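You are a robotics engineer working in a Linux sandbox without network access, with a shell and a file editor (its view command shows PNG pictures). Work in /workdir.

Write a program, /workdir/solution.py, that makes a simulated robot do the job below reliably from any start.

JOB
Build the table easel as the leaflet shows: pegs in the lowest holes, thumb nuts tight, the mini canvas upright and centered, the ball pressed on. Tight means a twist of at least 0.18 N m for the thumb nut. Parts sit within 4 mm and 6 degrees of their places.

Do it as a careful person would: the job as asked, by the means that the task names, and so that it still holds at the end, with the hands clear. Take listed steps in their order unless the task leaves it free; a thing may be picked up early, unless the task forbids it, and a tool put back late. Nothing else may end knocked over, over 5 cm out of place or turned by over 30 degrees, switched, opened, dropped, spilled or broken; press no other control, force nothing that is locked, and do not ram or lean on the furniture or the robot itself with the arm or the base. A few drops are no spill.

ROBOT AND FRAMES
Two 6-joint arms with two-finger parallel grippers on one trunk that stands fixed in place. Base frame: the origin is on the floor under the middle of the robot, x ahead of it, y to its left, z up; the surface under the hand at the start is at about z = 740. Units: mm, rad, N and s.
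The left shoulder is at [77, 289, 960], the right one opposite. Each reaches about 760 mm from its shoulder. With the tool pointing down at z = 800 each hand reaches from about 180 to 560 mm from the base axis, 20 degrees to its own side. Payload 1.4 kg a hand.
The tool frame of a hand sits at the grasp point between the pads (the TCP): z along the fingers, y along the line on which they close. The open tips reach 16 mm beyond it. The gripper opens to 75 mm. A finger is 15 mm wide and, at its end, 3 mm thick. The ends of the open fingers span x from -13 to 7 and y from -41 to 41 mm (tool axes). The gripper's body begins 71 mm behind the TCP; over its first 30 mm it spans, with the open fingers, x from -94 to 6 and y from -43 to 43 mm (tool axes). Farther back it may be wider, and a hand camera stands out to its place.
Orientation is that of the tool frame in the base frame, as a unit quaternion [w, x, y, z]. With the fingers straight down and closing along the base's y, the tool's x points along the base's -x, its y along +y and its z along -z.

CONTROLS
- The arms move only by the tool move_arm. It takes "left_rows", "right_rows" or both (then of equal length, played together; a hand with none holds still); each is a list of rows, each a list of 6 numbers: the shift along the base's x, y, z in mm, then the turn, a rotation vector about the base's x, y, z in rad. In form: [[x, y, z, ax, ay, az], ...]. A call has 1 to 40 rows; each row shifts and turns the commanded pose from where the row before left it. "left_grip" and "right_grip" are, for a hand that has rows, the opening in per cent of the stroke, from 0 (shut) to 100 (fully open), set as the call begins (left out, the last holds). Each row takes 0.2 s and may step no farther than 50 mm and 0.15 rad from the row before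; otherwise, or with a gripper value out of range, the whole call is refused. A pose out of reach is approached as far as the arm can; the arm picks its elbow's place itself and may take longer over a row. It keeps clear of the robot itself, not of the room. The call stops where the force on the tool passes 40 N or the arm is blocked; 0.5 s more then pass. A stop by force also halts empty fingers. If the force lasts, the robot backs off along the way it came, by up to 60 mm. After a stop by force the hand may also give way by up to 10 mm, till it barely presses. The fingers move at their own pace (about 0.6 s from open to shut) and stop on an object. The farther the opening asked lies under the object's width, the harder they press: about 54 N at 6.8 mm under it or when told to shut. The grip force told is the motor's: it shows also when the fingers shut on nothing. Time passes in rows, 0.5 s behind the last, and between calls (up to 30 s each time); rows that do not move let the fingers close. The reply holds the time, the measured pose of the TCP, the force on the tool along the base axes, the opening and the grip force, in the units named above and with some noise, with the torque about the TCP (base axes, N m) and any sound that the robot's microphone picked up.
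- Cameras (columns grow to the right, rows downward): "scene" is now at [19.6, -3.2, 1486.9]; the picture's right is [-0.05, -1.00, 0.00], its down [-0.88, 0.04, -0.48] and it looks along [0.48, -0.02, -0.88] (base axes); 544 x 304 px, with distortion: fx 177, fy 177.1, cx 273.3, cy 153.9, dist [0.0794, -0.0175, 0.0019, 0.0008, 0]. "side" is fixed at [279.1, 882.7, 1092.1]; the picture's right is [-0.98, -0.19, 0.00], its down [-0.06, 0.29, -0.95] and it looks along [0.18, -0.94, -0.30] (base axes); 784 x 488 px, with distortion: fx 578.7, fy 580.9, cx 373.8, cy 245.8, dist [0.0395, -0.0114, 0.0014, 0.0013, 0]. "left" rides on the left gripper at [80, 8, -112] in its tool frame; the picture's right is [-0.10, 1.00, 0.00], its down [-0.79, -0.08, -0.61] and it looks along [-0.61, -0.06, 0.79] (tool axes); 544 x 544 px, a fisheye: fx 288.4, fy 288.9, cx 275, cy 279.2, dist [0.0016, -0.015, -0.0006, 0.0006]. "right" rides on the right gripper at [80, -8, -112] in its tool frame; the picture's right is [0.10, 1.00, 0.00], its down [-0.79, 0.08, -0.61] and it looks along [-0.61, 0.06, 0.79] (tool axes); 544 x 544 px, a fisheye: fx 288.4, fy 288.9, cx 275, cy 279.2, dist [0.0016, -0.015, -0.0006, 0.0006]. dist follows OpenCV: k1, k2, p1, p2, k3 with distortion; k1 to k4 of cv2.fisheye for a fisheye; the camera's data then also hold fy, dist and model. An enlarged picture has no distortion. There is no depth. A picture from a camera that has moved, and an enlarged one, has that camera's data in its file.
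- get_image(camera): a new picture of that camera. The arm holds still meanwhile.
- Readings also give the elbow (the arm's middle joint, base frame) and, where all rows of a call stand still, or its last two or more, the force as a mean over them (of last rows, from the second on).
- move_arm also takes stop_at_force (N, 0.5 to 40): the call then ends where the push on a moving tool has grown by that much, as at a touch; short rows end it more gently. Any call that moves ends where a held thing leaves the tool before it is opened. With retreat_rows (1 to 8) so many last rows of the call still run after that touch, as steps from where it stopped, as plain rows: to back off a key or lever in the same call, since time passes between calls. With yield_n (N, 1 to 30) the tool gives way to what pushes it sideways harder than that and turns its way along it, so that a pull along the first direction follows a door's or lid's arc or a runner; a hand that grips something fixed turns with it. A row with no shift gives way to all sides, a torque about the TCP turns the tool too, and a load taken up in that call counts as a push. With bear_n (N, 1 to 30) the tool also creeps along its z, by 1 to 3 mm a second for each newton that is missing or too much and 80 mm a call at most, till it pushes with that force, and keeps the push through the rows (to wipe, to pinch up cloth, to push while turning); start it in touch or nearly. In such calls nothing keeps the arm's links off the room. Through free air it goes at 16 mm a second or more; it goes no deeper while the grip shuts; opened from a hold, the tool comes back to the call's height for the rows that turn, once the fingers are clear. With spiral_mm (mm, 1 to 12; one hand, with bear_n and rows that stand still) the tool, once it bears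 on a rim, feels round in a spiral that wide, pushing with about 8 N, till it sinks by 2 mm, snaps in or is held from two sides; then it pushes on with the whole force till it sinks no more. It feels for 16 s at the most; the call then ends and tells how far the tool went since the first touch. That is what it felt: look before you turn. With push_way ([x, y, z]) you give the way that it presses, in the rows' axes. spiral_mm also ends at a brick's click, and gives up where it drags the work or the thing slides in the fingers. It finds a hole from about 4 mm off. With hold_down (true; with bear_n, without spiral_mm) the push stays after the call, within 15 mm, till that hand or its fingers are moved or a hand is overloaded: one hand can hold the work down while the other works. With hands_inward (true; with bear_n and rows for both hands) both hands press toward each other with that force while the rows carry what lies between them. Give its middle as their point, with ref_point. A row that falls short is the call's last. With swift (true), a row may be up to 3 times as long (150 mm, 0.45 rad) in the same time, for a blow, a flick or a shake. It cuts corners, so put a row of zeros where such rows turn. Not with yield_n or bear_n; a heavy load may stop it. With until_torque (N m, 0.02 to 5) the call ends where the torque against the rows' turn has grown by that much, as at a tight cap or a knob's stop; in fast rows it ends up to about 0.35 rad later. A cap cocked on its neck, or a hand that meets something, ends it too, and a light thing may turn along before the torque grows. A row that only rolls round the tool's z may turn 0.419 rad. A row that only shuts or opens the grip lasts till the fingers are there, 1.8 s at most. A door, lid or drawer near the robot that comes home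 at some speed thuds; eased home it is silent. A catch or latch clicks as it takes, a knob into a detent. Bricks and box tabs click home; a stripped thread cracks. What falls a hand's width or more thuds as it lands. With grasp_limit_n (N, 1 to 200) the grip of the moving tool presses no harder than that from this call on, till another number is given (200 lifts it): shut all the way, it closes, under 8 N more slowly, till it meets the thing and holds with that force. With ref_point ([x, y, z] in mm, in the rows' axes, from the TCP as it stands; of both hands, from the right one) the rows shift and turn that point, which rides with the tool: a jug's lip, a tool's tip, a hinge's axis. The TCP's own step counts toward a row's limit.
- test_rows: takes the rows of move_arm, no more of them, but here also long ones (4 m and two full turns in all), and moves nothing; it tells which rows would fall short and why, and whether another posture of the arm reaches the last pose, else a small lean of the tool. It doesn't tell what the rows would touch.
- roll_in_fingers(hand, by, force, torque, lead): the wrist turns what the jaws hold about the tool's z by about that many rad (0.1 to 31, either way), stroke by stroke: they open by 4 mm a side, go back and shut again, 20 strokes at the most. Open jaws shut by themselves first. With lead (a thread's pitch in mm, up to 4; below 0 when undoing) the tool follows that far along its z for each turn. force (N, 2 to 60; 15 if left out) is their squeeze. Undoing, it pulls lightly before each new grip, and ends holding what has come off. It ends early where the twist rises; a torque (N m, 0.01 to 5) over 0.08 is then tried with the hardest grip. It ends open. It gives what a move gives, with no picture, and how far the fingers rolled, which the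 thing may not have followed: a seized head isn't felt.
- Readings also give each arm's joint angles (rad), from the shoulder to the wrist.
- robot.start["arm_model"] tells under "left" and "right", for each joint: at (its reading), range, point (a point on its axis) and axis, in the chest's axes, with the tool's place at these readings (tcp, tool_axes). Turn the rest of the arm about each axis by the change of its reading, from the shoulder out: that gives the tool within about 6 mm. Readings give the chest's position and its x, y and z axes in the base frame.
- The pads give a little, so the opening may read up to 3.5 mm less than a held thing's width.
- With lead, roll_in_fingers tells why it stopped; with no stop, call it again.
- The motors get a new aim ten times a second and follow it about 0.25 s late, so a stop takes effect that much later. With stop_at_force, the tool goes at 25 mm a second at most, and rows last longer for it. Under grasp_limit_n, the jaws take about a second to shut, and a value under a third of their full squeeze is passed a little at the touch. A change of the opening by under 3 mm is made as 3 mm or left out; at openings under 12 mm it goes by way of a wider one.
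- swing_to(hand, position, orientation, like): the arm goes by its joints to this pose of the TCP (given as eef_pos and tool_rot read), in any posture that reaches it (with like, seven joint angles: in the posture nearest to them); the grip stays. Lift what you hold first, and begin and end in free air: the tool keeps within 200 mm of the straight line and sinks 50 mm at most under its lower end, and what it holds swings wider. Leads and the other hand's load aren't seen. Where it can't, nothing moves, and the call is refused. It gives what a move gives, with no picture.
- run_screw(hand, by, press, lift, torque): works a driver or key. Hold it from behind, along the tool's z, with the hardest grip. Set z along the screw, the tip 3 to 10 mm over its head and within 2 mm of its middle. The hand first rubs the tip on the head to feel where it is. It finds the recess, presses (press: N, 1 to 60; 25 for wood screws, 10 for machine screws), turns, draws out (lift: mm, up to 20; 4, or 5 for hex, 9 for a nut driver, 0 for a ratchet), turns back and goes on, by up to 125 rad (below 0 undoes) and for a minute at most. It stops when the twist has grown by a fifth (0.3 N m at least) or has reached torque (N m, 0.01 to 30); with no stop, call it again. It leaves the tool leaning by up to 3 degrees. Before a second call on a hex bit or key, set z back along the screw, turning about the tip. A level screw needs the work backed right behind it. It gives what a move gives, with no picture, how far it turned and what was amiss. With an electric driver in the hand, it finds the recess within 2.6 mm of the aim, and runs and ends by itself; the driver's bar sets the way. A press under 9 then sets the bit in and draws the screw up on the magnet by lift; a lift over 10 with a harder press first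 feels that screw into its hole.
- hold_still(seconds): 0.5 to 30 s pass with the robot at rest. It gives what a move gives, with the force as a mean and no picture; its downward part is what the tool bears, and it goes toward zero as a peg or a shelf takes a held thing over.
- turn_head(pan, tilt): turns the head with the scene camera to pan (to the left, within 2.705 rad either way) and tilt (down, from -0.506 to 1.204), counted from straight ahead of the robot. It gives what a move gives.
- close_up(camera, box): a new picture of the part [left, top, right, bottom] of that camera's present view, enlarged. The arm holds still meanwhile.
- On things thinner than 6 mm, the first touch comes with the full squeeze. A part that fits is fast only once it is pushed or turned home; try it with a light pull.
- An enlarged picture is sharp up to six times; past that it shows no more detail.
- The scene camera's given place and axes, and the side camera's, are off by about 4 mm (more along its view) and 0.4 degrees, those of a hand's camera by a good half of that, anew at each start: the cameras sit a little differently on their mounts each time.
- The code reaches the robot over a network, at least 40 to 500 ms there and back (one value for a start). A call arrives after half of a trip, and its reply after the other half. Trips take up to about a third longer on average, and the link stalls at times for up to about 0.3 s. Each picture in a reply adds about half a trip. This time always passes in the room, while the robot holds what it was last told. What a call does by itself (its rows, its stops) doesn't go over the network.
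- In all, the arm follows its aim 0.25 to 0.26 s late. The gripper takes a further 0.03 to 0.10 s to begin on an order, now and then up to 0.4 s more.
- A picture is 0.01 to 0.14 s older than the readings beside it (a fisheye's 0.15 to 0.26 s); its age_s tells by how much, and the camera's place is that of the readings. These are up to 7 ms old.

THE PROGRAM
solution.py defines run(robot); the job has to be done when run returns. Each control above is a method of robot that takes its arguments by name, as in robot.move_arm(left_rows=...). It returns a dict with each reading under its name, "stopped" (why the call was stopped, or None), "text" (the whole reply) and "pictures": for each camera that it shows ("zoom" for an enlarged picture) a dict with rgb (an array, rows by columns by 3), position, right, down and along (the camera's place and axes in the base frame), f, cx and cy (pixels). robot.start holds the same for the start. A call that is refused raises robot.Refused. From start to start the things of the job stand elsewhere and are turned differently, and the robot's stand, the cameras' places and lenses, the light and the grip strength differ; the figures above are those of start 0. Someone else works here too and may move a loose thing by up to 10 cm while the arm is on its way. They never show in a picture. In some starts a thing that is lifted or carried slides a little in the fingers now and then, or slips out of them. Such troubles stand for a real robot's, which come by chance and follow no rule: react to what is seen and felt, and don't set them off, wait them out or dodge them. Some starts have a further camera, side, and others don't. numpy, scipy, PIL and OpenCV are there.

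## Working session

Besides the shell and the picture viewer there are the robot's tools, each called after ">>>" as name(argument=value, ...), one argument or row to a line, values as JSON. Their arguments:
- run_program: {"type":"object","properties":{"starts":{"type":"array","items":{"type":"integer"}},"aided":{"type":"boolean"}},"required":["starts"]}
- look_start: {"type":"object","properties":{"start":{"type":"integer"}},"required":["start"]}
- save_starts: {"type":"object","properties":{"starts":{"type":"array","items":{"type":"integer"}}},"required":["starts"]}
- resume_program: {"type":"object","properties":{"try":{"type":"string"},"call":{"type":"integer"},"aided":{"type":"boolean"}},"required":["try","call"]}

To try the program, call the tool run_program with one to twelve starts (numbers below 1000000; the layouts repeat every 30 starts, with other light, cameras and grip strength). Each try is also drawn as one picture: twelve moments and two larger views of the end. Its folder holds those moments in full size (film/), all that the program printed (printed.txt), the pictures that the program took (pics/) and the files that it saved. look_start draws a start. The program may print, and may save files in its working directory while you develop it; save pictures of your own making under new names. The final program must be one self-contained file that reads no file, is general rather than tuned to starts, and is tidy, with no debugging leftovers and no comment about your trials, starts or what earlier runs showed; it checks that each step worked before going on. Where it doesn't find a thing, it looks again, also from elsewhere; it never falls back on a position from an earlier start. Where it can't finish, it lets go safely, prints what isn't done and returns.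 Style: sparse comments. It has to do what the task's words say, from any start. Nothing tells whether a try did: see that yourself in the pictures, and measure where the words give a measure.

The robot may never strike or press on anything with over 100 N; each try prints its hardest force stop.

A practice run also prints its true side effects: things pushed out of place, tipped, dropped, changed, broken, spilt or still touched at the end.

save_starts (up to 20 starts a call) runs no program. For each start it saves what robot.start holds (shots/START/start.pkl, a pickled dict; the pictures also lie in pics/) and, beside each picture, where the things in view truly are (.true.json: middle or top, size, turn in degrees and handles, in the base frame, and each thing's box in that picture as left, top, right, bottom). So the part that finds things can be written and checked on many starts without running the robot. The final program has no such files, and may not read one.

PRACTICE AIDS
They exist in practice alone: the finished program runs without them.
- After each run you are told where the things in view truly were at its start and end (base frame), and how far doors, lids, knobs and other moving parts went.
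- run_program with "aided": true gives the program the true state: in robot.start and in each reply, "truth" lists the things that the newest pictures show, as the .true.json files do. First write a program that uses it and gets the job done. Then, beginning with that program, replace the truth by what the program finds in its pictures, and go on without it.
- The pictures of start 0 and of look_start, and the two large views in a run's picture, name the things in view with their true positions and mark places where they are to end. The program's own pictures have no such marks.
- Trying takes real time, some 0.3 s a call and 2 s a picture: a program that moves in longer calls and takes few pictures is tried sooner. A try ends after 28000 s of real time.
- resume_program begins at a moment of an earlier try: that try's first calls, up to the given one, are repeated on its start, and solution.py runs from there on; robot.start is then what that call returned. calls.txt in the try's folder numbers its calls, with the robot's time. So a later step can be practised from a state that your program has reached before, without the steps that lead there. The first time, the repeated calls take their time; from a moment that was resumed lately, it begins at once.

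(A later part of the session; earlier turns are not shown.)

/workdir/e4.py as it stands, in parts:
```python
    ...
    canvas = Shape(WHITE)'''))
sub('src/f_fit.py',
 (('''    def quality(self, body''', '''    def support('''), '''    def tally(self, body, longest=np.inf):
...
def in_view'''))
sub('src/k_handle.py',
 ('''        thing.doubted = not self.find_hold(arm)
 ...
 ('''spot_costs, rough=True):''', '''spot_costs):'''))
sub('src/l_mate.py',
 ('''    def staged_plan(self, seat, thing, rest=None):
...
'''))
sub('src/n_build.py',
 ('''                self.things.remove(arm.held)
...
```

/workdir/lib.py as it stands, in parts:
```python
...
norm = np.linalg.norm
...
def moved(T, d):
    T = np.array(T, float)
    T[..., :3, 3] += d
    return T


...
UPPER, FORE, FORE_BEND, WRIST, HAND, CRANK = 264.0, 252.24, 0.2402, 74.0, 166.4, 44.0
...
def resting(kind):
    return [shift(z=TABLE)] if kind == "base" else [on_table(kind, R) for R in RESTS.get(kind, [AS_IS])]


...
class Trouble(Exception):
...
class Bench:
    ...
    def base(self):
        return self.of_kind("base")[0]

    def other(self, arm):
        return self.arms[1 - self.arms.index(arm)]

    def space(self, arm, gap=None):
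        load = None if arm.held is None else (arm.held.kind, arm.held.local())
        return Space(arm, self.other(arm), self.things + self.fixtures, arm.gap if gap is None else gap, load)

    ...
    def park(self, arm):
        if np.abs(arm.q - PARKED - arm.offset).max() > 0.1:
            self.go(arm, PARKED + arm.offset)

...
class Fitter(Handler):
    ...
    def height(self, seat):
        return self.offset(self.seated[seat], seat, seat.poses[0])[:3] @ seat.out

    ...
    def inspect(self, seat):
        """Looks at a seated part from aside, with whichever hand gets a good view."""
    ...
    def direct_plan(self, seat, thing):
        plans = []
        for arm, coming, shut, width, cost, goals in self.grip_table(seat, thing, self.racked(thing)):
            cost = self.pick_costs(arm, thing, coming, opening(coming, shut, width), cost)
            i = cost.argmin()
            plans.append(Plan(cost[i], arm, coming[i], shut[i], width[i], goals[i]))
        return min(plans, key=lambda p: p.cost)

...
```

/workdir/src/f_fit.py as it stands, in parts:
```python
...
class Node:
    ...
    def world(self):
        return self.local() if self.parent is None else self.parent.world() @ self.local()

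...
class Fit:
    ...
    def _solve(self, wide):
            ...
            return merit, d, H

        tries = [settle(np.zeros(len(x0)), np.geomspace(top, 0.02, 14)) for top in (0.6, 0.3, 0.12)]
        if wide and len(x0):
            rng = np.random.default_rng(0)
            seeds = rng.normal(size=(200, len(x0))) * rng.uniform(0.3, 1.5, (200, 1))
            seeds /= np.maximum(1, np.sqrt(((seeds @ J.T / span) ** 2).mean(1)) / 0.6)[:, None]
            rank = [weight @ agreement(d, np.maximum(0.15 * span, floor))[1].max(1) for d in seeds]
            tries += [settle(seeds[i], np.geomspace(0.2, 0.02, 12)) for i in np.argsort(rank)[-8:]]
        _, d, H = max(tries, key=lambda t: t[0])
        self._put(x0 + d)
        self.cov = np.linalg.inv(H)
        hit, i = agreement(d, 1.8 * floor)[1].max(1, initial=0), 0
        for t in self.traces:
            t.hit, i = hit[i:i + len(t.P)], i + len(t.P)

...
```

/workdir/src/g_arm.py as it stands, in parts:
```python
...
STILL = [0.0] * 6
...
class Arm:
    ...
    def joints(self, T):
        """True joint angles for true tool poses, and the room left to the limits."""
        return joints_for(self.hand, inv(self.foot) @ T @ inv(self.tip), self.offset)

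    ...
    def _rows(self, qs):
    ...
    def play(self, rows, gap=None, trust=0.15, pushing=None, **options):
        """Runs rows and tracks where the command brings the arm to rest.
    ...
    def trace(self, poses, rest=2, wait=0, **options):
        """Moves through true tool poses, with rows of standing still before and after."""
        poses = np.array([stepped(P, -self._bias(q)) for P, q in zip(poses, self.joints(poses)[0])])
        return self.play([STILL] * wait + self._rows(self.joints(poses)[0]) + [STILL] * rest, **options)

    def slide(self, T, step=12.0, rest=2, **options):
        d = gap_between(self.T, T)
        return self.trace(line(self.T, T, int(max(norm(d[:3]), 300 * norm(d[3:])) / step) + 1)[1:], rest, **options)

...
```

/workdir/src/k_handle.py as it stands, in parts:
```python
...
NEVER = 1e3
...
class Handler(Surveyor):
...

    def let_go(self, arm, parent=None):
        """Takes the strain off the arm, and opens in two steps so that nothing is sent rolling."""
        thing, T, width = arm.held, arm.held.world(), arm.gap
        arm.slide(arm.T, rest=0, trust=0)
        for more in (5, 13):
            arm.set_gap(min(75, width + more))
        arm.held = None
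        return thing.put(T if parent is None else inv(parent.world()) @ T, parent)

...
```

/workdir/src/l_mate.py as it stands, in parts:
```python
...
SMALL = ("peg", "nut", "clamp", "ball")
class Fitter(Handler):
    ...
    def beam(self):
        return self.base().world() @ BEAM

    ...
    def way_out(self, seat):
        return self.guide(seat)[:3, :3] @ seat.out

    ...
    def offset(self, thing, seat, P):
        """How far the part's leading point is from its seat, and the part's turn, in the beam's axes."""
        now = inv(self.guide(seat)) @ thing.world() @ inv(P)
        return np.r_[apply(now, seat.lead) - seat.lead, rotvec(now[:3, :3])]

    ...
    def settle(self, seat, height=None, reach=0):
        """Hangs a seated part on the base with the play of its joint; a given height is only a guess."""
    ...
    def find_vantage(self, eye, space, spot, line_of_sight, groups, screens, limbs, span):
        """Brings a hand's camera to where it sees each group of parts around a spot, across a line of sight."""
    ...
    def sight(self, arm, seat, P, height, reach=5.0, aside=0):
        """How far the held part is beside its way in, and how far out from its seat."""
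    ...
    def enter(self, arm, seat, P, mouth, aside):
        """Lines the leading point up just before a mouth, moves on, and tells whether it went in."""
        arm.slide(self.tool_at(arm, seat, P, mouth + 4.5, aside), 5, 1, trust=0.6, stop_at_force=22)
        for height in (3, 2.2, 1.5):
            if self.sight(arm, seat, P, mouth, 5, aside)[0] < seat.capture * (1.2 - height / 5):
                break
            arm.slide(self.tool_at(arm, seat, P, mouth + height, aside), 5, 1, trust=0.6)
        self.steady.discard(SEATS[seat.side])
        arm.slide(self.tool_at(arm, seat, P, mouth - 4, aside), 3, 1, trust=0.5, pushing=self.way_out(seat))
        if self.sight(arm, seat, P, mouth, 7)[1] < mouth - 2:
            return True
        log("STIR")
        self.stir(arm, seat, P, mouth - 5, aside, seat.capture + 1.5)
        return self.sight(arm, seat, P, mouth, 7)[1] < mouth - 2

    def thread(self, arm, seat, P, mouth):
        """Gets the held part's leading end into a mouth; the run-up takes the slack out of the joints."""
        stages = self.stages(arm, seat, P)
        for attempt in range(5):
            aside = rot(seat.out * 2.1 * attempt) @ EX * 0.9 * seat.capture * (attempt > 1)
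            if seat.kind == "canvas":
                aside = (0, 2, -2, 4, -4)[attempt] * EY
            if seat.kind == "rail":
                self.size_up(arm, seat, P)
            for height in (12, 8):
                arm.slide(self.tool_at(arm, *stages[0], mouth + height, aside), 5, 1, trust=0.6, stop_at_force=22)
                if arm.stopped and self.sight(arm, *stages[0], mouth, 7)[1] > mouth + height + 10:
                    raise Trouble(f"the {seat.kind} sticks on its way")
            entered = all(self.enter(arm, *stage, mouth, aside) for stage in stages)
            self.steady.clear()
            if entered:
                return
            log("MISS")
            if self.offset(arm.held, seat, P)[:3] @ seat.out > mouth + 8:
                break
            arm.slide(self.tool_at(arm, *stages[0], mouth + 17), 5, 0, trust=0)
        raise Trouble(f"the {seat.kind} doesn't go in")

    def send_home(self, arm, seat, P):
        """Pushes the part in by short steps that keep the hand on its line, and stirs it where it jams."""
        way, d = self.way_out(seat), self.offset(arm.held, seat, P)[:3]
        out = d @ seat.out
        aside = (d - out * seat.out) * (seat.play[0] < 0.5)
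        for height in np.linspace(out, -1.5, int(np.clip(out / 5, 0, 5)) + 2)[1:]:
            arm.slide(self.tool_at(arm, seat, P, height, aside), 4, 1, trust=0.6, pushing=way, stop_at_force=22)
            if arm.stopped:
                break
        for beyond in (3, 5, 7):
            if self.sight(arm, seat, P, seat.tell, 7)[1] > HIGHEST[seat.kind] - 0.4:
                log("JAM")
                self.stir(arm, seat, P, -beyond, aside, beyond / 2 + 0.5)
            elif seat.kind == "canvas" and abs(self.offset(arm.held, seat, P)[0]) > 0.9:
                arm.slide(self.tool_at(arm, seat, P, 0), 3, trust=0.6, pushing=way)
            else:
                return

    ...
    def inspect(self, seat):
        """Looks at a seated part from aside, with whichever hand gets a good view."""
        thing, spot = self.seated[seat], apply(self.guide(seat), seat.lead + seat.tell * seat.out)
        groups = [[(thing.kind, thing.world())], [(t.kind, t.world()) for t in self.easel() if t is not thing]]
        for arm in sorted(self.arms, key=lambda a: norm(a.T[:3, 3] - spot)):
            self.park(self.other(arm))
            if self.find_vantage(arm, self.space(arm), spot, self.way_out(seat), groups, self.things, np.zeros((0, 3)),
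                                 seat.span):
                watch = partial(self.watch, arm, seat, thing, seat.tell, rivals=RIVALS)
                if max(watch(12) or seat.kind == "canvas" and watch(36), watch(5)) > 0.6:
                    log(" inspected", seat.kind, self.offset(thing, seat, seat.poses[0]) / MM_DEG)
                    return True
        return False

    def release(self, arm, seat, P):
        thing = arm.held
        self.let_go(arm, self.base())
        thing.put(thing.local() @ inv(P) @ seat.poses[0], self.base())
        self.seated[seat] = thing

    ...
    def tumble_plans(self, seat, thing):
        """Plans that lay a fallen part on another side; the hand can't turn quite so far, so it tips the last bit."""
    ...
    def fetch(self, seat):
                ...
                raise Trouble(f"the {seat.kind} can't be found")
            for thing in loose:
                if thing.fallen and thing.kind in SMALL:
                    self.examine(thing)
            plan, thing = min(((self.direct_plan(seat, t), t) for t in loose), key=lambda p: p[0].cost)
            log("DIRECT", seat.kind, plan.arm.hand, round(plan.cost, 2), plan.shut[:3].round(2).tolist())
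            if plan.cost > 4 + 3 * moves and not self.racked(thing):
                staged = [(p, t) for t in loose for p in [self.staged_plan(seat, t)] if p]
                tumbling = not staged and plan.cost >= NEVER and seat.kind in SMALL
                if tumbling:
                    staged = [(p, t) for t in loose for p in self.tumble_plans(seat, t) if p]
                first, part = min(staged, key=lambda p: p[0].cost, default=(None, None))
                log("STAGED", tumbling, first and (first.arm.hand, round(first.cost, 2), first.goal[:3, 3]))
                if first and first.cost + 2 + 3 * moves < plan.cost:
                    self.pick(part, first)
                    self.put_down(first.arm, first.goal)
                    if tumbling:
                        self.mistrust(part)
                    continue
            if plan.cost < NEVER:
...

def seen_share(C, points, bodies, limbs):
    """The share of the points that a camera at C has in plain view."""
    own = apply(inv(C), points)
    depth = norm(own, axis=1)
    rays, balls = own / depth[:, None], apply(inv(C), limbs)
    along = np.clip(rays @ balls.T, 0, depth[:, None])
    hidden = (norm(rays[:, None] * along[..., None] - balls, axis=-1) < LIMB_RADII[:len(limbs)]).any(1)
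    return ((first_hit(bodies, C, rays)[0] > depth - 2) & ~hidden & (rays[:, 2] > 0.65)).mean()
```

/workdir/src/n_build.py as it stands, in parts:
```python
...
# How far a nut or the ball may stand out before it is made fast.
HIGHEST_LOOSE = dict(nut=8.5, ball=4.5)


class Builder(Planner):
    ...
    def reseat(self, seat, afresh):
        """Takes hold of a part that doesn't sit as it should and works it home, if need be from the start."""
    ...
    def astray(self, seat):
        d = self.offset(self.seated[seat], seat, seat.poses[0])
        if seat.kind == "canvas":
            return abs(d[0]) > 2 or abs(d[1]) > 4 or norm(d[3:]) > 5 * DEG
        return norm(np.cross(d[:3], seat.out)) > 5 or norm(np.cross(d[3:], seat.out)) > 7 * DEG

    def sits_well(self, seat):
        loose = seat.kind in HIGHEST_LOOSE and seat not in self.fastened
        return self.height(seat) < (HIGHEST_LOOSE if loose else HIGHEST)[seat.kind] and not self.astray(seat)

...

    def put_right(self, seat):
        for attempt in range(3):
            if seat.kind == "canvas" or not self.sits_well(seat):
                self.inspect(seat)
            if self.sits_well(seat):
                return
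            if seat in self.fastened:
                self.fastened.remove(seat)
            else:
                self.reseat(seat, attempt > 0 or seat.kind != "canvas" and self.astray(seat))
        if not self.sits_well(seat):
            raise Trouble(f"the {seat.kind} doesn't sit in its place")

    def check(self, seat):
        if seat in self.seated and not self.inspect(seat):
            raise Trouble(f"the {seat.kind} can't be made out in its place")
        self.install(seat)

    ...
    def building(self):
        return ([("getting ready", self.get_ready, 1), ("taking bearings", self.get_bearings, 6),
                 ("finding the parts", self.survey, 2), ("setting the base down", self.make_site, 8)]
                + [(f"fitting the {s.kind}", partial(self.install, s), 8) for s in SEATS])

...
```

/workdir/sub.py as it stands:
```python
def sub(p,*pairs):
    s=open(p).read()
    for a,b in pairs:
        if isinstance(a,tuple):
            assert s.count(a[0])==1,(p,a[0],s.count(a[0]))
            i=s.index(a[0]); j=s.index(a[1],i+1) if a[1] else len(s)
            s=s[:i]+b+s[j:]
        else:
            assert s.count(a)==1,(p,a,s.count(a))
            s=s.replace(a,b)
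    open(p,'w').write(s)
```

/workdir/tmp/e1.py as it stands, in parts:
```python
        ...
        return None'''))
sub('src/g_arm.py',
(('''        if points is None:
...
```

View /workdir/tmp/a.png

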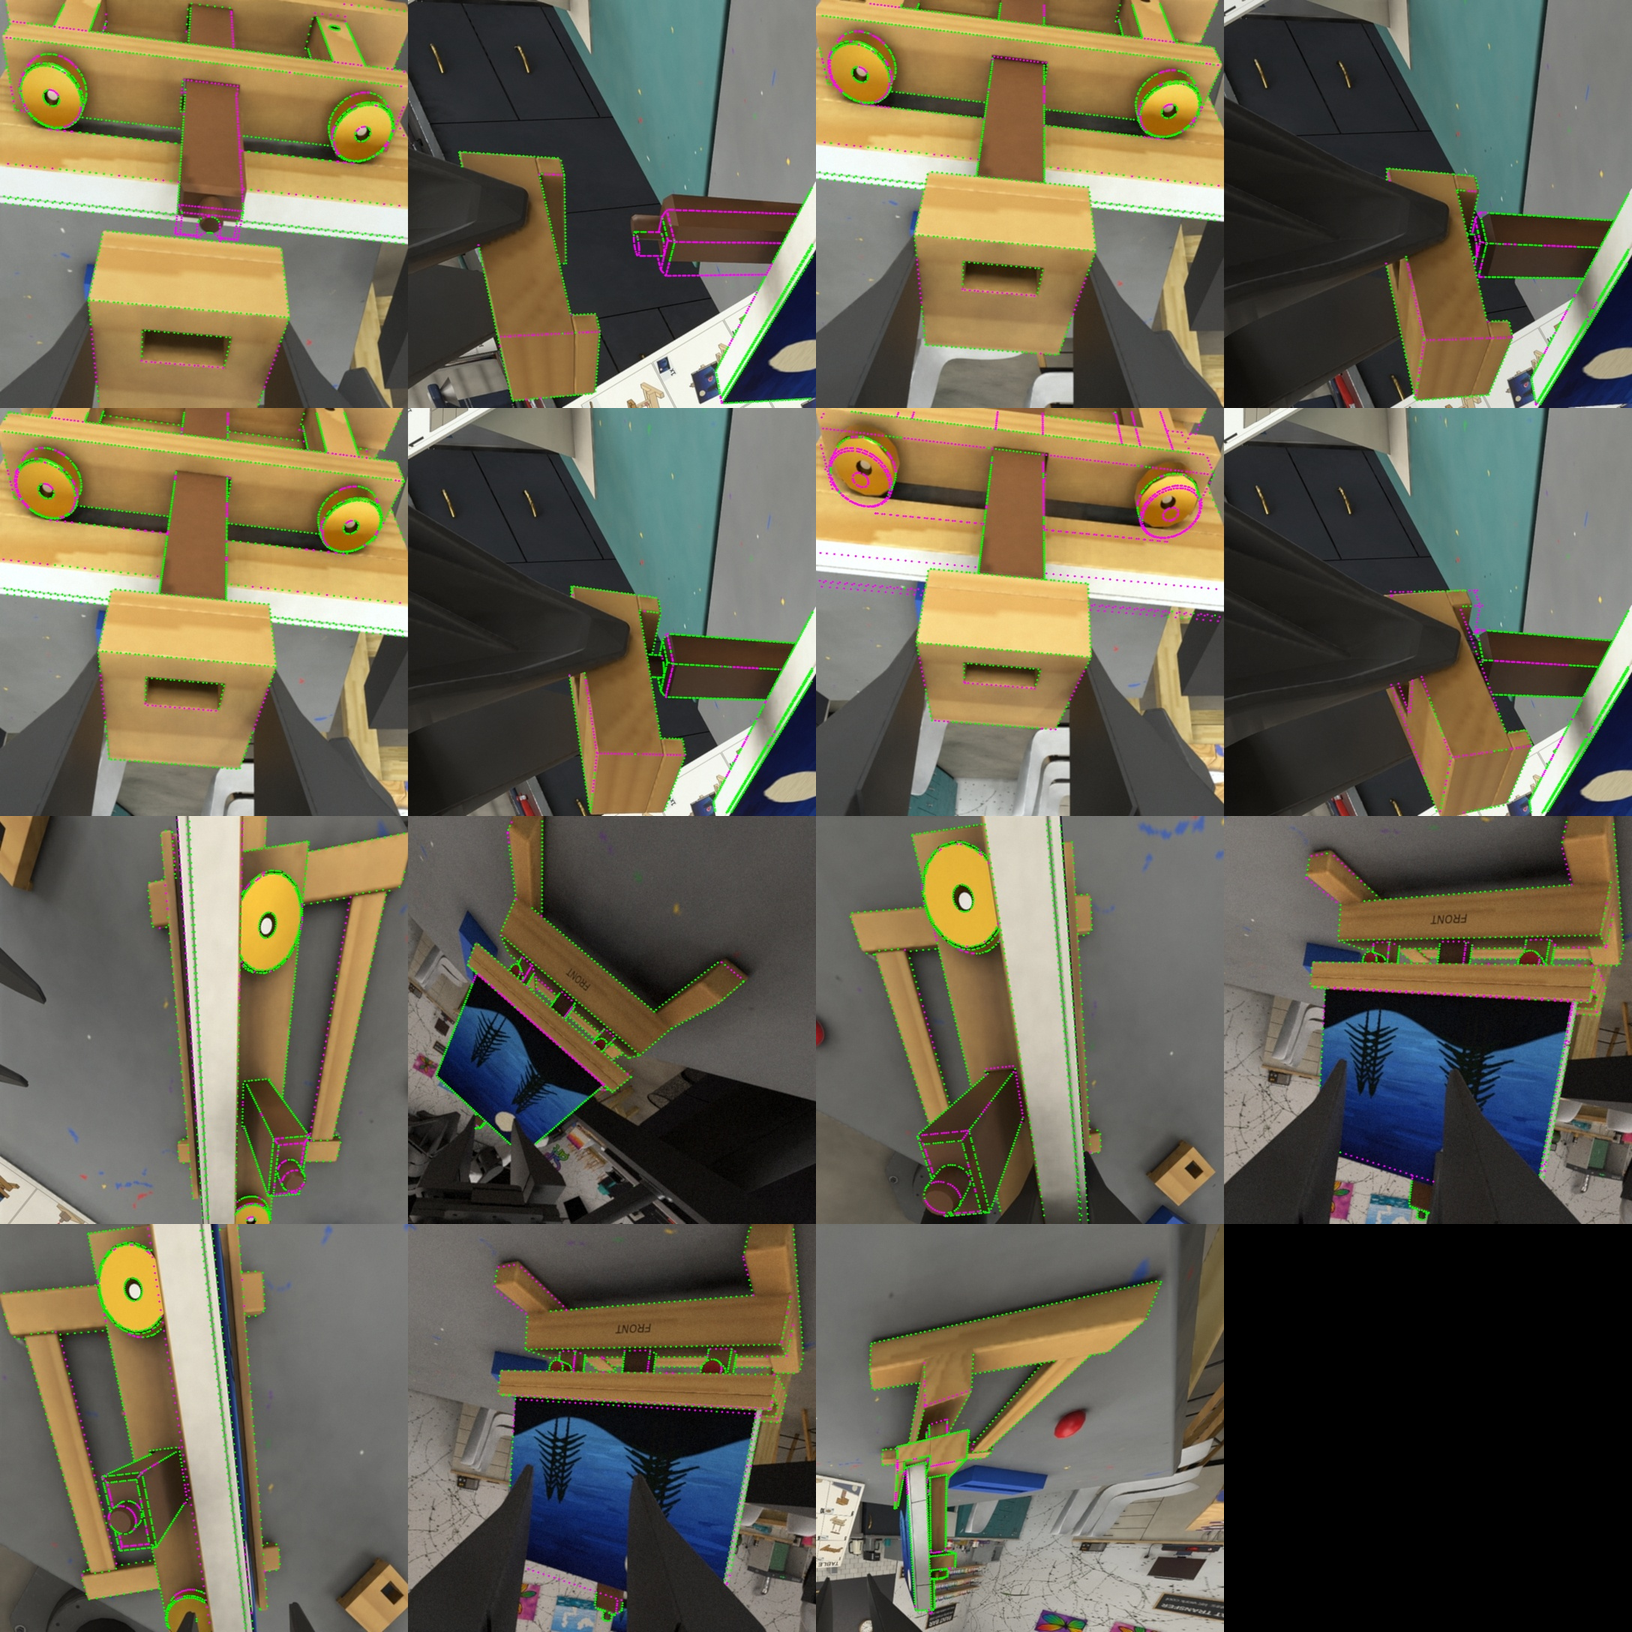

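```bash
cd /workdir && python - <<'E'
from sub import sub
sub('src/g_arm.py',('''        return self.play([STILL] * wait + self._rows(self.joints(poses)[0]) + [STILL] * rest, **options)
''','''        q = self.joints(poses)[0]
        if "stop_at_force" in options:
            # The straighter the elbow, the larger the force that the joints' friction passes for.
            friction = 4 / math.sin(max(0.21, q[:, 2].min() - FORE_BEND) / 2)
            options["stop_at_force"] = max(options["stop_at_force"], friction)
        return self.play([STILL] * wait + self._rows(q) + [STILL] * rest, **options)
'''))
sub('src/f_fit.py',('''            tries += [settle(seeds[i], np.geomspace(0.2, 0.02, 12)) for i in np.argsort(rank)[-8:]]
''','''            tries += [settle(d, np.geomspace(0.2, 0.02, 12)) for d in (-x0, *seeds[np.argsort(rank)[-8:]])]
'''))
sub('src/k_handle.py',('''    def let_go(self, arm, parent=None):
        """Takes the strain off the arm, and opens in two steps so that nothing is sent rolling."""
        thing, T, width = arm.held, arm.held.world(), arm.gap
        arm.slide(arm.T, rest=0, trust=0)
''','''    def let_go(self, arm, parent=None, push=np.zeros(3)):
        """Takes the strain off the arm, but for a push, and opens in two steps so that nothing is sent rolling."""
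        thing, T, width = arm.held, arm.held.world(), arm.gap
        arm.slide(moved(arm.T, push), rest=0, trust=0)
'''))
sub('src/l_mate.py',
('''        self.let_go(arm, self.base())
''','''        self.let_go(arm, self.base(), -2 * self.way_out(seat) * (seat.kind == "peg"))
'''),
('''        for height in np.linspace(out, -1.5, int(np.clip(out / 5, 0, 5)) + 2)[1:]:
''','''        for height in np.linspace(out, -2.5 if seat.kind == "peg" else -1.5, int(np.clip(out / 5, 0, 5)) + 2)[1:]:
'''),
('''            if self.sight(arm, seat, P, mouth, 5, aside)[0] < seat.capture * (1.2 - height / 5):
                break
            arm.slide(''','''            beside, out = self.sight(arm, seat, P, mouth, 5, aside)
            if beside < seat.capture * (1.2 - height / 5):
                break
            if beside > seat.capture + 2.5 and height < 3:
                return False
            arm.slide('''),
('''            if self.offset(arm.held, seat, P)[:3] @ seat.out > mouth + 8:
                break
''','''            if self.offset(arm.held, seat, P)[:3] @ seat.out > mouth + 12:
                break
'''),
('''        for arm in sorted(self.arms, key=lambda a: norm(a.T[:3, 3] - spot)):
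            self.park(self.other(arm))
            if self.find_vantage(arm, self.space(arm), spot, self.way_out(seat), groups, self.things, np.zeros((0, 3)),
                                 seat.span):
''','''        measure = self.beam()[:3, 0] if seat.kind == "canvas" else self.way_out(seat)
        for arm in sorted(self.arms, key=lambda a: norm(a.T[:3, 3] - spot)):
            self.park(self.other(arm))
            if self.find_vantage(arm, self.space(arm), spot, measure, groups, self.things, np.zeros((0, 3)), seat.span):
'''),
('''                tumbling = not staged and plan.cost >= NEVER and seat.kind in SMALL
                if tumbling:
                    staged = [(p, t) for t in loose for p in self.tumble_plans(seat, t) if p]
''','''                tumbling = not staged and plan.cost >= NEVER and seat.kind in SMALL
                if tumbling:
                    staged = [(p, t) for t in loose if upset(t) for p in self.tumble_plans(seat, t) if p]
'''),
('''def seen_share(''','''def upset(thing):
    return abs(thing.world()[2, 2] - resting(thing.kind)[0][2, 2]) > 0.2


def seen_share('''))
E
sed -i 's/beside, out = self.sight(arm, seat, P, mouth, 5, aside)/beside = self.sight(arm, seat, P, mouth, 5, aside)[0]/' src/l_mate.py; grep -n "beside" src/l_mate.py
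```

```text
162:        """How far the held part is beside its way in, and how far out from its seat."""
209:            beside = self.sight(arm, seat, P, mouth, 5, aside)[0]
210:            if beside < seat.capture * (1.2 - height / 5):
212:            if beside > seat.capture + 2.5 and height < 3:
```

```bash
cd /workdir && python - <<'E'
from sub import sub
sub('src/n_build.py',
(('''    def put_right(self, seat):''','''    def check(self, seat):'''),'''    def put_right(self, seat):
        """Works a part home; one that stands out by less than allowed is left so if it can't be helped."""
        for attempt in range(4):
            if seat.kind == "canvas" or not self.sits_well(seat):
                self.inspect(seat)
            if self.sits_well(seat):
                return
            if self.height(seat) < ALLOWED and not self.astray(seat):
                if attempt or seat in self.fastened or self.direct_plan(seat, self.seated[seat]).cost >= NEVER:
                    return
            if seat in self.fastened:
                self.fastened.remove(seat)
            elif attempt < 3:
                self.reseat(seat, attempt > 0 or seat.kind != "canvas" and self.astray(seat))
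        raise Trouble(f"the {seat.kind} doesn't sit in its place")

'''),
('''HIGHEST_LOOSE = dict(nut=8.5, ball=4.5)
''','''HIGHEST_LOOSE = dict(nut=8.5, ball=4.5)
ALLOWED = 3.2
'''),
('''self.make_site, 8)]''','''self.make_site, 12)]'''),
('''partial(self.install, s), 8) for''','''partial(self.install, s), 12) for'''))
E
grep -n "ALLOWED" -B3 -A1 src/n_build.py | head -30
```

```text
4-
5-# How far a nut or the ball may stand out before it is made fast.
6-HIGHEST_LOOSE = dict(nut=8.5, ball=4.5)
7:ALLOWED = 3.2
8-
--
127-                self.inspect(seat)
128-            if self.sits_well(seat):
129-                return
130:            if self.height(seat) < ALLOWED and not self.astray(seat):
131-                if attempt or seat in self.fastened or self.direct_plan(seat, self.seated[seat]).cost >= NEVER:
```

```bash
cd /workdir; ls; wc -l src/*.py; cat build.sh; cat x10.py xall.py; cat summ.sh
```

```text
__pycache__
armx.pkl
build.sh
calls.py
dev_head.py
dl.sh
drop.sh
e1.py
e2.py
e3.py
e4.py
err.pkl
exp1.py
exp2.py
exp3.py
exp4.py
exp5.py
fake.py
final.py
geo.json
geo.py
geo_new.json
head.txt
lastlog.sh
lib.py
meas.py
off.py
old
part.sh
pic.py
pics
prune.sh
runs
seg.sh
shots
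solution.py
src
start0
study.py
study2.py
sub.py
summ.sh
t_ball.py
t_canvas.py
t_col.py
t_col2.py
t_col3.py
t_det.py
t_drag.py
t_err0.py
t_err1.py
t_err2.py
t_err3.py
t_far.py
t_fing.py
t_fl.py
t_geo.py
t_grip.py
t_grip2.py
t_hold.py
t_kin.py
t_lag.py
t_mem.py
t_mos.py
t_pick.py
t_pitch.py
t_q.py
t_rail.py
t_reach.py
t_replay.py
t_site.py
t_surv.py
t_tmp.py
t_tumble.py
t_view.py
tile.py
tmp
x1.py
x10.py
x11.py
x12.py
x13.py
x14.py
x15.py
x16.py
x17.py
x18.py
x2.py
x3.py
x4.py
x5.py
x6.py
x7.py
x8.py
x9.py
xall.py
xprep.py
xr.py
   103 src/a_geom.py
    59 src/b_kin.py
    70 src/c_cam.py
   116 src/d_shape.py
    83 src/e_parts.py
   241 src/f_fit.py
   194 src/g_arm.py
   139 src/h_plan.py
   114 src/i_grips.py
   172 src/i_plot.py
   131 src/j_bench.py
   268 src/j_survey.py
   370 src/k_handle.py
   384 src/l_mate.py
   112 src/l_nut.py
   156 src/m_site.py
   242 src/n_build.py
  2954 total
#!/bin/bash
# build.sh extra.py...  -> solution.py (dev build)
cd /workdir; cat src/[a-y]_*.py dev_head.py "$@" > solution.py; python -m py_compile solution.py && wc -l solution.py
def job(b, first, last=99):
    t0 = time.time()
    try:
        for n, (name, step, attempts) in list(enumerate(b.building() + b.tidying() + b.checking(), -4))[first + 4:last + 5]:
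            b.persist(step, attempts); save('p' if n == -2 else f'{n + 1}', b)
            log('CLOCK', n, name.split()[-1], round(time.time() - t0), round(time.process_time()), *[judge(b, k).lstrip('abcdefghijklmnopqrstuvwxyz') for k in range(min(n + 1, 12))])
        log('DONE', round(time.time() - t0), round(time.process_time()))
    except Exception:
        log('FAILED', traceback.format_exc())
    b.stand_back()
    log('VERDICT', *[judge(b, n, n == 0) for n in range(12)])
def run(robot):
    job(Builder(Spy(robot)), -4)
#!/bin/bash
# summ.sh NNN : one short block per start
cd /workdir; for d in runs/$1_*; do echo "== $d miss $(grep -c ^MISS $d/log.txt) stir $(grep -c ^STIR $d/log.txt) jam $(grep -c ^JAM $d/log.txt) staged $(grep -c ^put $d/log.txt) calls $(wc -l < $d/calls.txt) last $(grep ^CLOCK $d/log.txt | tail -1 | cut -d" " -f2-5)"; grep -n -e ^TROUBLE -e ^RESEAT -e ^DONE -e Error -e 'left the tool' -e 'thud' $d/log.txt | cut -c1-110 | head -${2:-8}; grep ^VERDICT $d/log.txt; done
```

```bash
cd /workdir; cat src/[a-y]_*.py > lib.py; python final.py tmp/f.py; wc tmp/f.py; diff -r old/src_062 src
```

```text
undefined set()
unused globals [] ['numpy']
unused attrs set()
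2912 lines
  2911  17993 146082 tmp/f.py
diff -r old/src_062/f_fit.py src/f_fit.py
210c210
<             tries += [settle(seeds[i], np.geomspace(0.2, 0.02, 12)) for i in np.argsort(rank)[-8:]]
---
>             tries += [settle(d, np.geomspace(0.2, 0.02, 12)) for d in (-x0, *seeds[np.argsort(rank)[-8:]])]
diff -r old/src_062/g_arm.py src/g_arm.py
182c182,187
<         return self.play([STILL] * wait + self._rows(self.joints(poses)[0]) + [STILL] * rest, **options)
---
>         q = self.joints(poses)[0]
>         if "stop_at_force" in options:
>             # The straighter the elbow, the larger the force that the joints' friction passes for.
>             friction = 4 / math.sin(max(0.21, q[:, 2].min() - FORE_BEND) / 2)
>             options["stop_at_force"] = max(options["stop_at_force"], friction)
>         return self.play([STILL] * wait + self._rows(q) + [STILL] * rest, **options)
diff -r old/src_062/k_handle.py src/k_handle.py
319,320c319,320
<     def let_go(self, arm, parent=None):
<         """Takes the strain off the arm, and opens in two steps so that nothing is sent rolling."""
---
>     def let_go(self, arm, parent=None, push=np.zeros(3)):
>         """Takes the strain off the arm, but for a push, and opens in two steps so that nothing is sent rolling."""
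322c322
<         arm.slide(arm.T, rest=0, trust=0)
---
>         arm.slide(moved(arm.T, push), rest=0, trust=0)
diff -r old/src_062/l_mate.py src/l_mate.py
209c209,210
<             if self.sight(arm, seat, P, mouth, 5, aside)[0] < seat.capture * (1.2 - height / 5):
---
>             beside = self.sight(arm, seat, P, mouth, 5, aside)[0]
>             if beside < seat.capture * (1.2 - height / 5):
210a212,213
>             if beside > seat.capture + 2.5 and height < 3:
>                 return False
238c241
<             if self.offset(arm.held, seat, P)[:3] @ seat.out > mouth + 8:
---
>             if self.offset(arm.held, seat, P)[:3] @ seat.out > mouth + 12:
248c251
<         for height in np.linspace(out, -1.5, int(np.clip(out / 5, 0, 5)) + 2)[1:]:
---
>         for height in np.linspace(out, -2.5 if seat.kind == "peg" else -1.5, int(np.clip(out / 5, 0, 5)) + 2)[1:]:
272a276
>         measure = self.beam()[:3, 0] if seat.kind == "canvas" else self.way_out(seat)
275,276c279
<             if self.find_vantage(arm, self.space(arm), spot, self.way_out(seat), groups, self.things, np.zeros((0, 3)),
<                                  seat.span):
---
>             if self.find_vantage(arm, self.space(arm), spot, measure, groups, self.things, np.zeros((0, 3)), seat.span):
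285c288
<         self.let_go(arm, self.base())
---
>         self.let_go(arm, self.base(), -2 * self.way_out(seat) * (seat.kind == "peg"))
351c354
<                     staged = [(p, t) for t in loose for p in self.tumble_plans(seat, t) if p]
---
>                     staged = [(p, t) for t in loose if upset(t) for p in self.tumble_plans(seat, t) if p]
367a371,374
> 
> 
> def upset(thing):
>     return abs(thing.world()[2, 2] - resting(thing.kind)[0][2, 2]) > 0.2
diff -r old/src_062/n_build.py src/n_build.py
6a7
> ALLOWED = 3.2
123c124,125
<         for attempt in range(3):
---
>         """Works a part home; one that stands out by less than allowed is left so if it can't be helped."""
>         for attempt in range(4):
127a130,132
>             if self.height(seat) < ALLOWED and not self.astray(seat):
>                 if attempt or seat in self.fastened or self.direct_plan(seat, self.seated[seat]).cost >= NEVER:
>                     return
130c135
<             else:
---
>             elif attempt < 3:
132,133c137
<         if not self.sits_well(seat):
<             raise Trouble(f"the {seat.kind} doesn't sit in its place")
---
>         raise Trouble(f"the {seat.kind} doesn't sit in its place")
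206,207c210,211
<                  ("finding the parts", self.survey, 2), ("setting the base down", self.make_site, 8)]
<                 + [(f"fitting the {s.kind}", partial(self.install, s), 8) for s in SEATS])
---
>                  ("finding the parts", self.survey, 2), ("setting the base down", self.make_site, 12)]
>                 + [(f"fitting the {s.kind}", partial(self.install, s), 12) for s in SEATS])
```

```bash
cd /workdir; cat src/n_build.py; cat head.txt
```

```text
# ---------------------------------------------------------------- the job

# How far a nut or the ball may stand out before it is made fast.
HIGHEST_LOOSE = dict(nut=8.5, ball=4.5)
ALLOWED = 3.2


class Builder(Planner):
    def get_ready(self):
        for arm in self.arms:
            self.aim_camera(arm)
            arm.follow([PARKED])

    def get_bearings(self):
        for arm in self.arms:
            arm.forget()
            self.park(arm)
        self.first_survey()
        self.base().loosen()
        for arm in self.arms:
            self.calibrate(arm)
        self.align_head()

    def line_up(self, arm, seat):
        """Brings the held part before its seat and returns the pose to seat it in."""
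        thing = arm.held
        for _ in range(3):
            cost, P = self.seat_costs(arm, seat, thing, inv(thing.local())[None], np.array([arm.gap]),
                                      self.guide(seat), -2.5)
            log("line up", cost)
            if cost[0] >= NEVER:
                raise Trouble(f"the {thing.kind} is held badly")
            before = thing.local()
            self.go(arm, arm.joints(self.tool_at(arm, seat, P[0], seat.travel + 18))[0])
            self.check_hold(arm)
            slid = gap_between(before, thing.local())
            if norm(slid[:3]) + 100 * norm(slid[3:]) < 8:
                break
        return P[0]

    def lead_in(self, arm, seat, P, mouths):
        self.at_seat = seat, P
        for mouth in mouths:
            self.thread(arm, seat, P, mouth)
        if seat.kind in HIGHEST_LOOSE:
            arm.slide(self.tool_at(arm, seat, P, 3 if seat.kind == "nut" else 0), 3, trust=0)
        else:
            self.send_home(arm, seat, P)
        self.release(arm, seat, P)
        self.withdraw(arm)
        self.at_seat = None
        self.find_seated(arm, seat, RIVALS)
        self.dismiss_eye()

    def insert(self, seat):
        arm = next((a for a in self.arms if a.held), None) or self.fetch(seat)
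        P = self.line_up(arm, seat)
        self.post_eye(arm, seat, P, seat.mouths[0])
        self.sight(arm, seat, P, seat.mouths[0], 14 if seat.kind == "canvas" else 8)
        save(f"{SEATS.index(seat)}h{self.robot.calls}", self, P=P)
        self.lead_in(arm, seat, P, seat.mouths)

    def reseat(self, seat, afresh):
        """Takes hold of a part that doesn't sit as it should and works it home, if need be from the start."""
        thing, P = self.seated[seat], seat.poses[0]
        plan = self.direct_plan(seat, thing)
        arm = plan.arm
        log("RESEAT", seat.kind, arm.hand, plan.cost, afresh)
        if plan.cost >= NEVER:
            raise Trouble(f"the {seat.kind} can't be taken hold of again")
        self.park(self.other(arm))
        self.go(arm, arm.joints(self.approach(thing.world() @ plan.shut)[2])[0], plan.gap)
        for step in (1, 0):
            self.find_seated(arm, seat)
            arm.slide(self.approach(thing.world() @ plan.shut)[step], 6, trust=0.4)
        self.close_on(thing, plan)
        del self.seated[seat]
        self.at_seat = seat, P
        self.post_eye(arm, seat, P, 10)
        out = self.sight(arm, seat, P, seat.tell, 8)[1]
        mouths = [m for m in seat.mouths if m < out + 2 or afresh and m == seat.mouths[-1]]
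        self.lead_in(arm, seat, P, [] if self.covered(seat) else mouths)

    def covered(self, seat):
        return any(s in self.seated and s.kind != seat.kind for s in SEATS[SEATS.index(seat):])

    def astray(self, seat):
        d = self.offset(self.seated[seat], seat, seat.poses[0])
        if seat.kind == "canvas":
            return abs(d[0]) > 2 or abs(d[1]) > 4 or norm(d[3:]) > 5 * DEG
        return norm(np.cross(d[:3], seat.out)) > 5 or norm(np.cross(d[3:], seat.out)) > 7 * DEG

    def sits_well(self, seat):
        loose = seat.kind in HIGHEST_LOOSE and seat not in self.fastened
        return self.height(seat) < (HIGHEST_LOOSE if loose else HIGHEST)[seat.kind] and not self.astray(seat)

    def adopt(self, seat):
        """Looks whether a part that is lost or in doubt is in its place."""
        if seat not in self.seated:
            thing = new_thing(seat.kind, self.guide(seat) @ seat.poses[0])
            self.seated[seat] = thing.put(inv(self.base().world()) @ thing.T, self.base())
            self.things.append(thing)
        self.seated[seat].doubted = False
        if not self.inspect(seat):
            self.mistrust(self.seated[seat])
            self.things.remove(self.seated.pop(seat))
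            self.survey()

    def install(self, seat):
        lost = seat not in self.seated and not self.loose(seat.kind) and not any(a.held for a in self.arms)
        if lost or seat in self.seated and self.seated[seat].doubted:
            self.adopt(seat)
        if seat not in self.seated:
            if seat.kind == "canvas":
                self.clear(self.lane())
            self.insert(seat)
        self.put_right(seat)
        if seat.kind in HIGHEST_LOOSE and seat not in self.fastened:
            (self.tighten if seat.kind == "nut" else self.press)(seat)

    def put_right(self, seat):
        """Works a part home; one that stands out by less than allowed is left so if it can't be helped."""
        for attempt in range(4):
            if seat.kind == "canvas" or not self.sits_well(seat):
                self.inspect(seat)
            if self.sits_well(seat):
                return
            if self.height(seat) < ALLOWED and not self.astray(seat):
                if attempt or seat in self.fastened or self.direct_plan(seat, self.seated[seat]).cost >= NEVER:
                    return
            if seat in self.fastened:
                self.fastened.remove(seat)
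            elif attempt < 3:
                self.reseat(seat, attempt > 0 or seat.kind != "canvas" and self.astray(seat))
        raise Trouble(f"the {seat.kind} doesn't sit in its place")

    def check(self, seat):
        if seat in self.seated and not self.inspect(seat):
            raise Trouble(f"the {seat.kind} can't be made out in its place")
        self.install(seat)

    def lay_down(self, arm):
        thing = arm.held
        rest = min(resting(thing.kind), key=lambda T: -T[2, :3] @ thing.taken_from[2, :3])
        spots, cost = self.spots(thing, rest if thing.kind == "canvas" else thing.taken_from)
        runs = self.approach(spots @ inv(thing.local()))
        cost = cost + self.reach_cost(arm, runs)
        best = np.argsort(cost)[:60]
        bodies = [t for t in self.things if t is not thing] + self.fixtures
        cost = cost[best] + self.room_cost(arm, runs[best], np.full(len(best), min(75, arm.gap + 13)), bodies)
        self.put_down(arm, spots[best[cost.argmin()]])
        self.mistrust(thing)

    def back_out(self, arm, seat, P):
        """Draws the held part off the easel; leaves it there if it bears other parts or doesn't come."""
        way, out = self.way_out(seat), self.offset(arm.held, seat, P)[:3] @ seat.out
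        if not self.covered(seat):
            arm.slide(moved(arm.T, way * max(0, seat.travel + 10 - out)), 5, stop_at_force=18)
        if self.covered(seat) or self.offset(arm.held, seat, P)[:3] @ seat.out < seat.mouths[0] - 3:
            self.release(arm, seat, P)
            self.seated[seat].doubted = True

    def free_hands(self, keep=()):
        """Draws the hands back from the work and lays down what they hold, save the kinds to keep."""
        for arm in sorted(self.arms, key=lambda a: a.held is None):
            if arm.held and arm.gap < 2:
                self.mistrust(arm.held)
                self.things.remove(arm.held)
                arm.held = None
            if arm.held is None and arm.gap < KNOB_GAP - 2:
                arm.set_gap(KNOB_GAP)
            if arm.held and self.at_seat:
                self.back_out(arm, *self.at_seat)
            self.withdraw(arm)
        self.eye = self.at_seat = None
        self.steady.clear()
        for arm in self.arms:
            if arm.held and arm.held.kind not in keep:
                self.park(self.other(arm))
                self.lay_down(arm)

    def persist(self, step, attempts):
        for attempt in range(attempts):
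            try:
                if attempt and self.aligned:
                    self.free_hands(["canvas"] * (attempt % 3 > 0))
                    self.survey()
                return step()
            except (Trouble, ValueError, self.robot.Refused) as trouble:
                log("TROUBLE", trouble, "" if isinstance(trouble, Trouble) else traceback.format_exc())
                save(f"t{self.robot.calls}", self)
                if attempt == attempts - 1:
                    raise

    def work(self, steps):
        """Takes the steps in turn, each with its number of attempts, and returns the names of those left undone."""
        for i, (name, step, attempts) in enumerate(steps):
            try:
                self.persist(step, attempts)
            except Exception as trouble:
                print(f"Stopped while {name}: {trouble}.")
                self.stand_back()
                return [name for name, _, _ in steps[i:]]
        return []

    def building(self):
        return ([("getting ready", self.get_ready, 1), ("taking bearings", self.get_bearings, 6),
                 ("finding the parts", self.survey, 2), ("setting the base down", self.make_site, 12)]
                + [(f"fitting the {s.kind}", partial(self.install, s), 12) for s in SEATS])

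    def tidying(self):
        return [("putting the canvas holder back", self.restore_holder, 4)]

    def checking(self):
        return [(f"checking the {s.kind}", partial(self.check, s), 3) for s in SEATS[-3:]]

    def stand_back(self):
        for step in (self.free_hands, *(partial(self.drop_gently, arm) for arm in self.arms),
                     *(partial(self.park, arm) for arm in self.arms)):
            try:
                step()
            except Exception as trouble:
                print(f"While standing back: {trouble}")

    def drop_gently(self, arm):
        """Lowers what is still held till it rests on something, and lets go."""
        if arm.held:
            arm.slide(moved(arm.T, (TABLE - apply(arm.held.world(), arm.held.shape.verts)[:, 2].min()) * EZ), 5,
                      stop_at_force=8)
            self.let_go(arm)
            self.withdraw(arm)


def run(robot):
    builder = Builder(robot)
    unbuilt = builder.work(builder.building())
    untidy = builder.work(builder.tidying())
    undone = (unbuilt or builder.work(builder.checking())) + untidy
    builder.stand_back()
    print(f"Not done: {', '.join(undone)}." if undone else "The easel is built.")
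"""Builds the table easel from its kit.

The parts are found by fitting their shapes to the edges in the pictures. Each arm learns the errors of its readings
from its own camera, and every joint is made under the eyes of both hand cameras and checked before the next.
"""
```

```bash
cd /workdir; python - <<'E'
from sub import sub
sub('src/n_build.py',("HIGHEST_LOOSE = dict(nut=8.5, ball=4.5)\nALLOWED = 3.2\n","HIGHEST_LOOSE = dict(nut=8.5, ball=4.5)\n# How far any part may stand out in the end.\nALLOWED = 3.2\n"))
E
./build.sh x10.py xall.py; cp -r src old/src_063; df -h . | tail -1
```

```text
3047 solution.py
/dev/vda        252G   34G   48G  42% /
```

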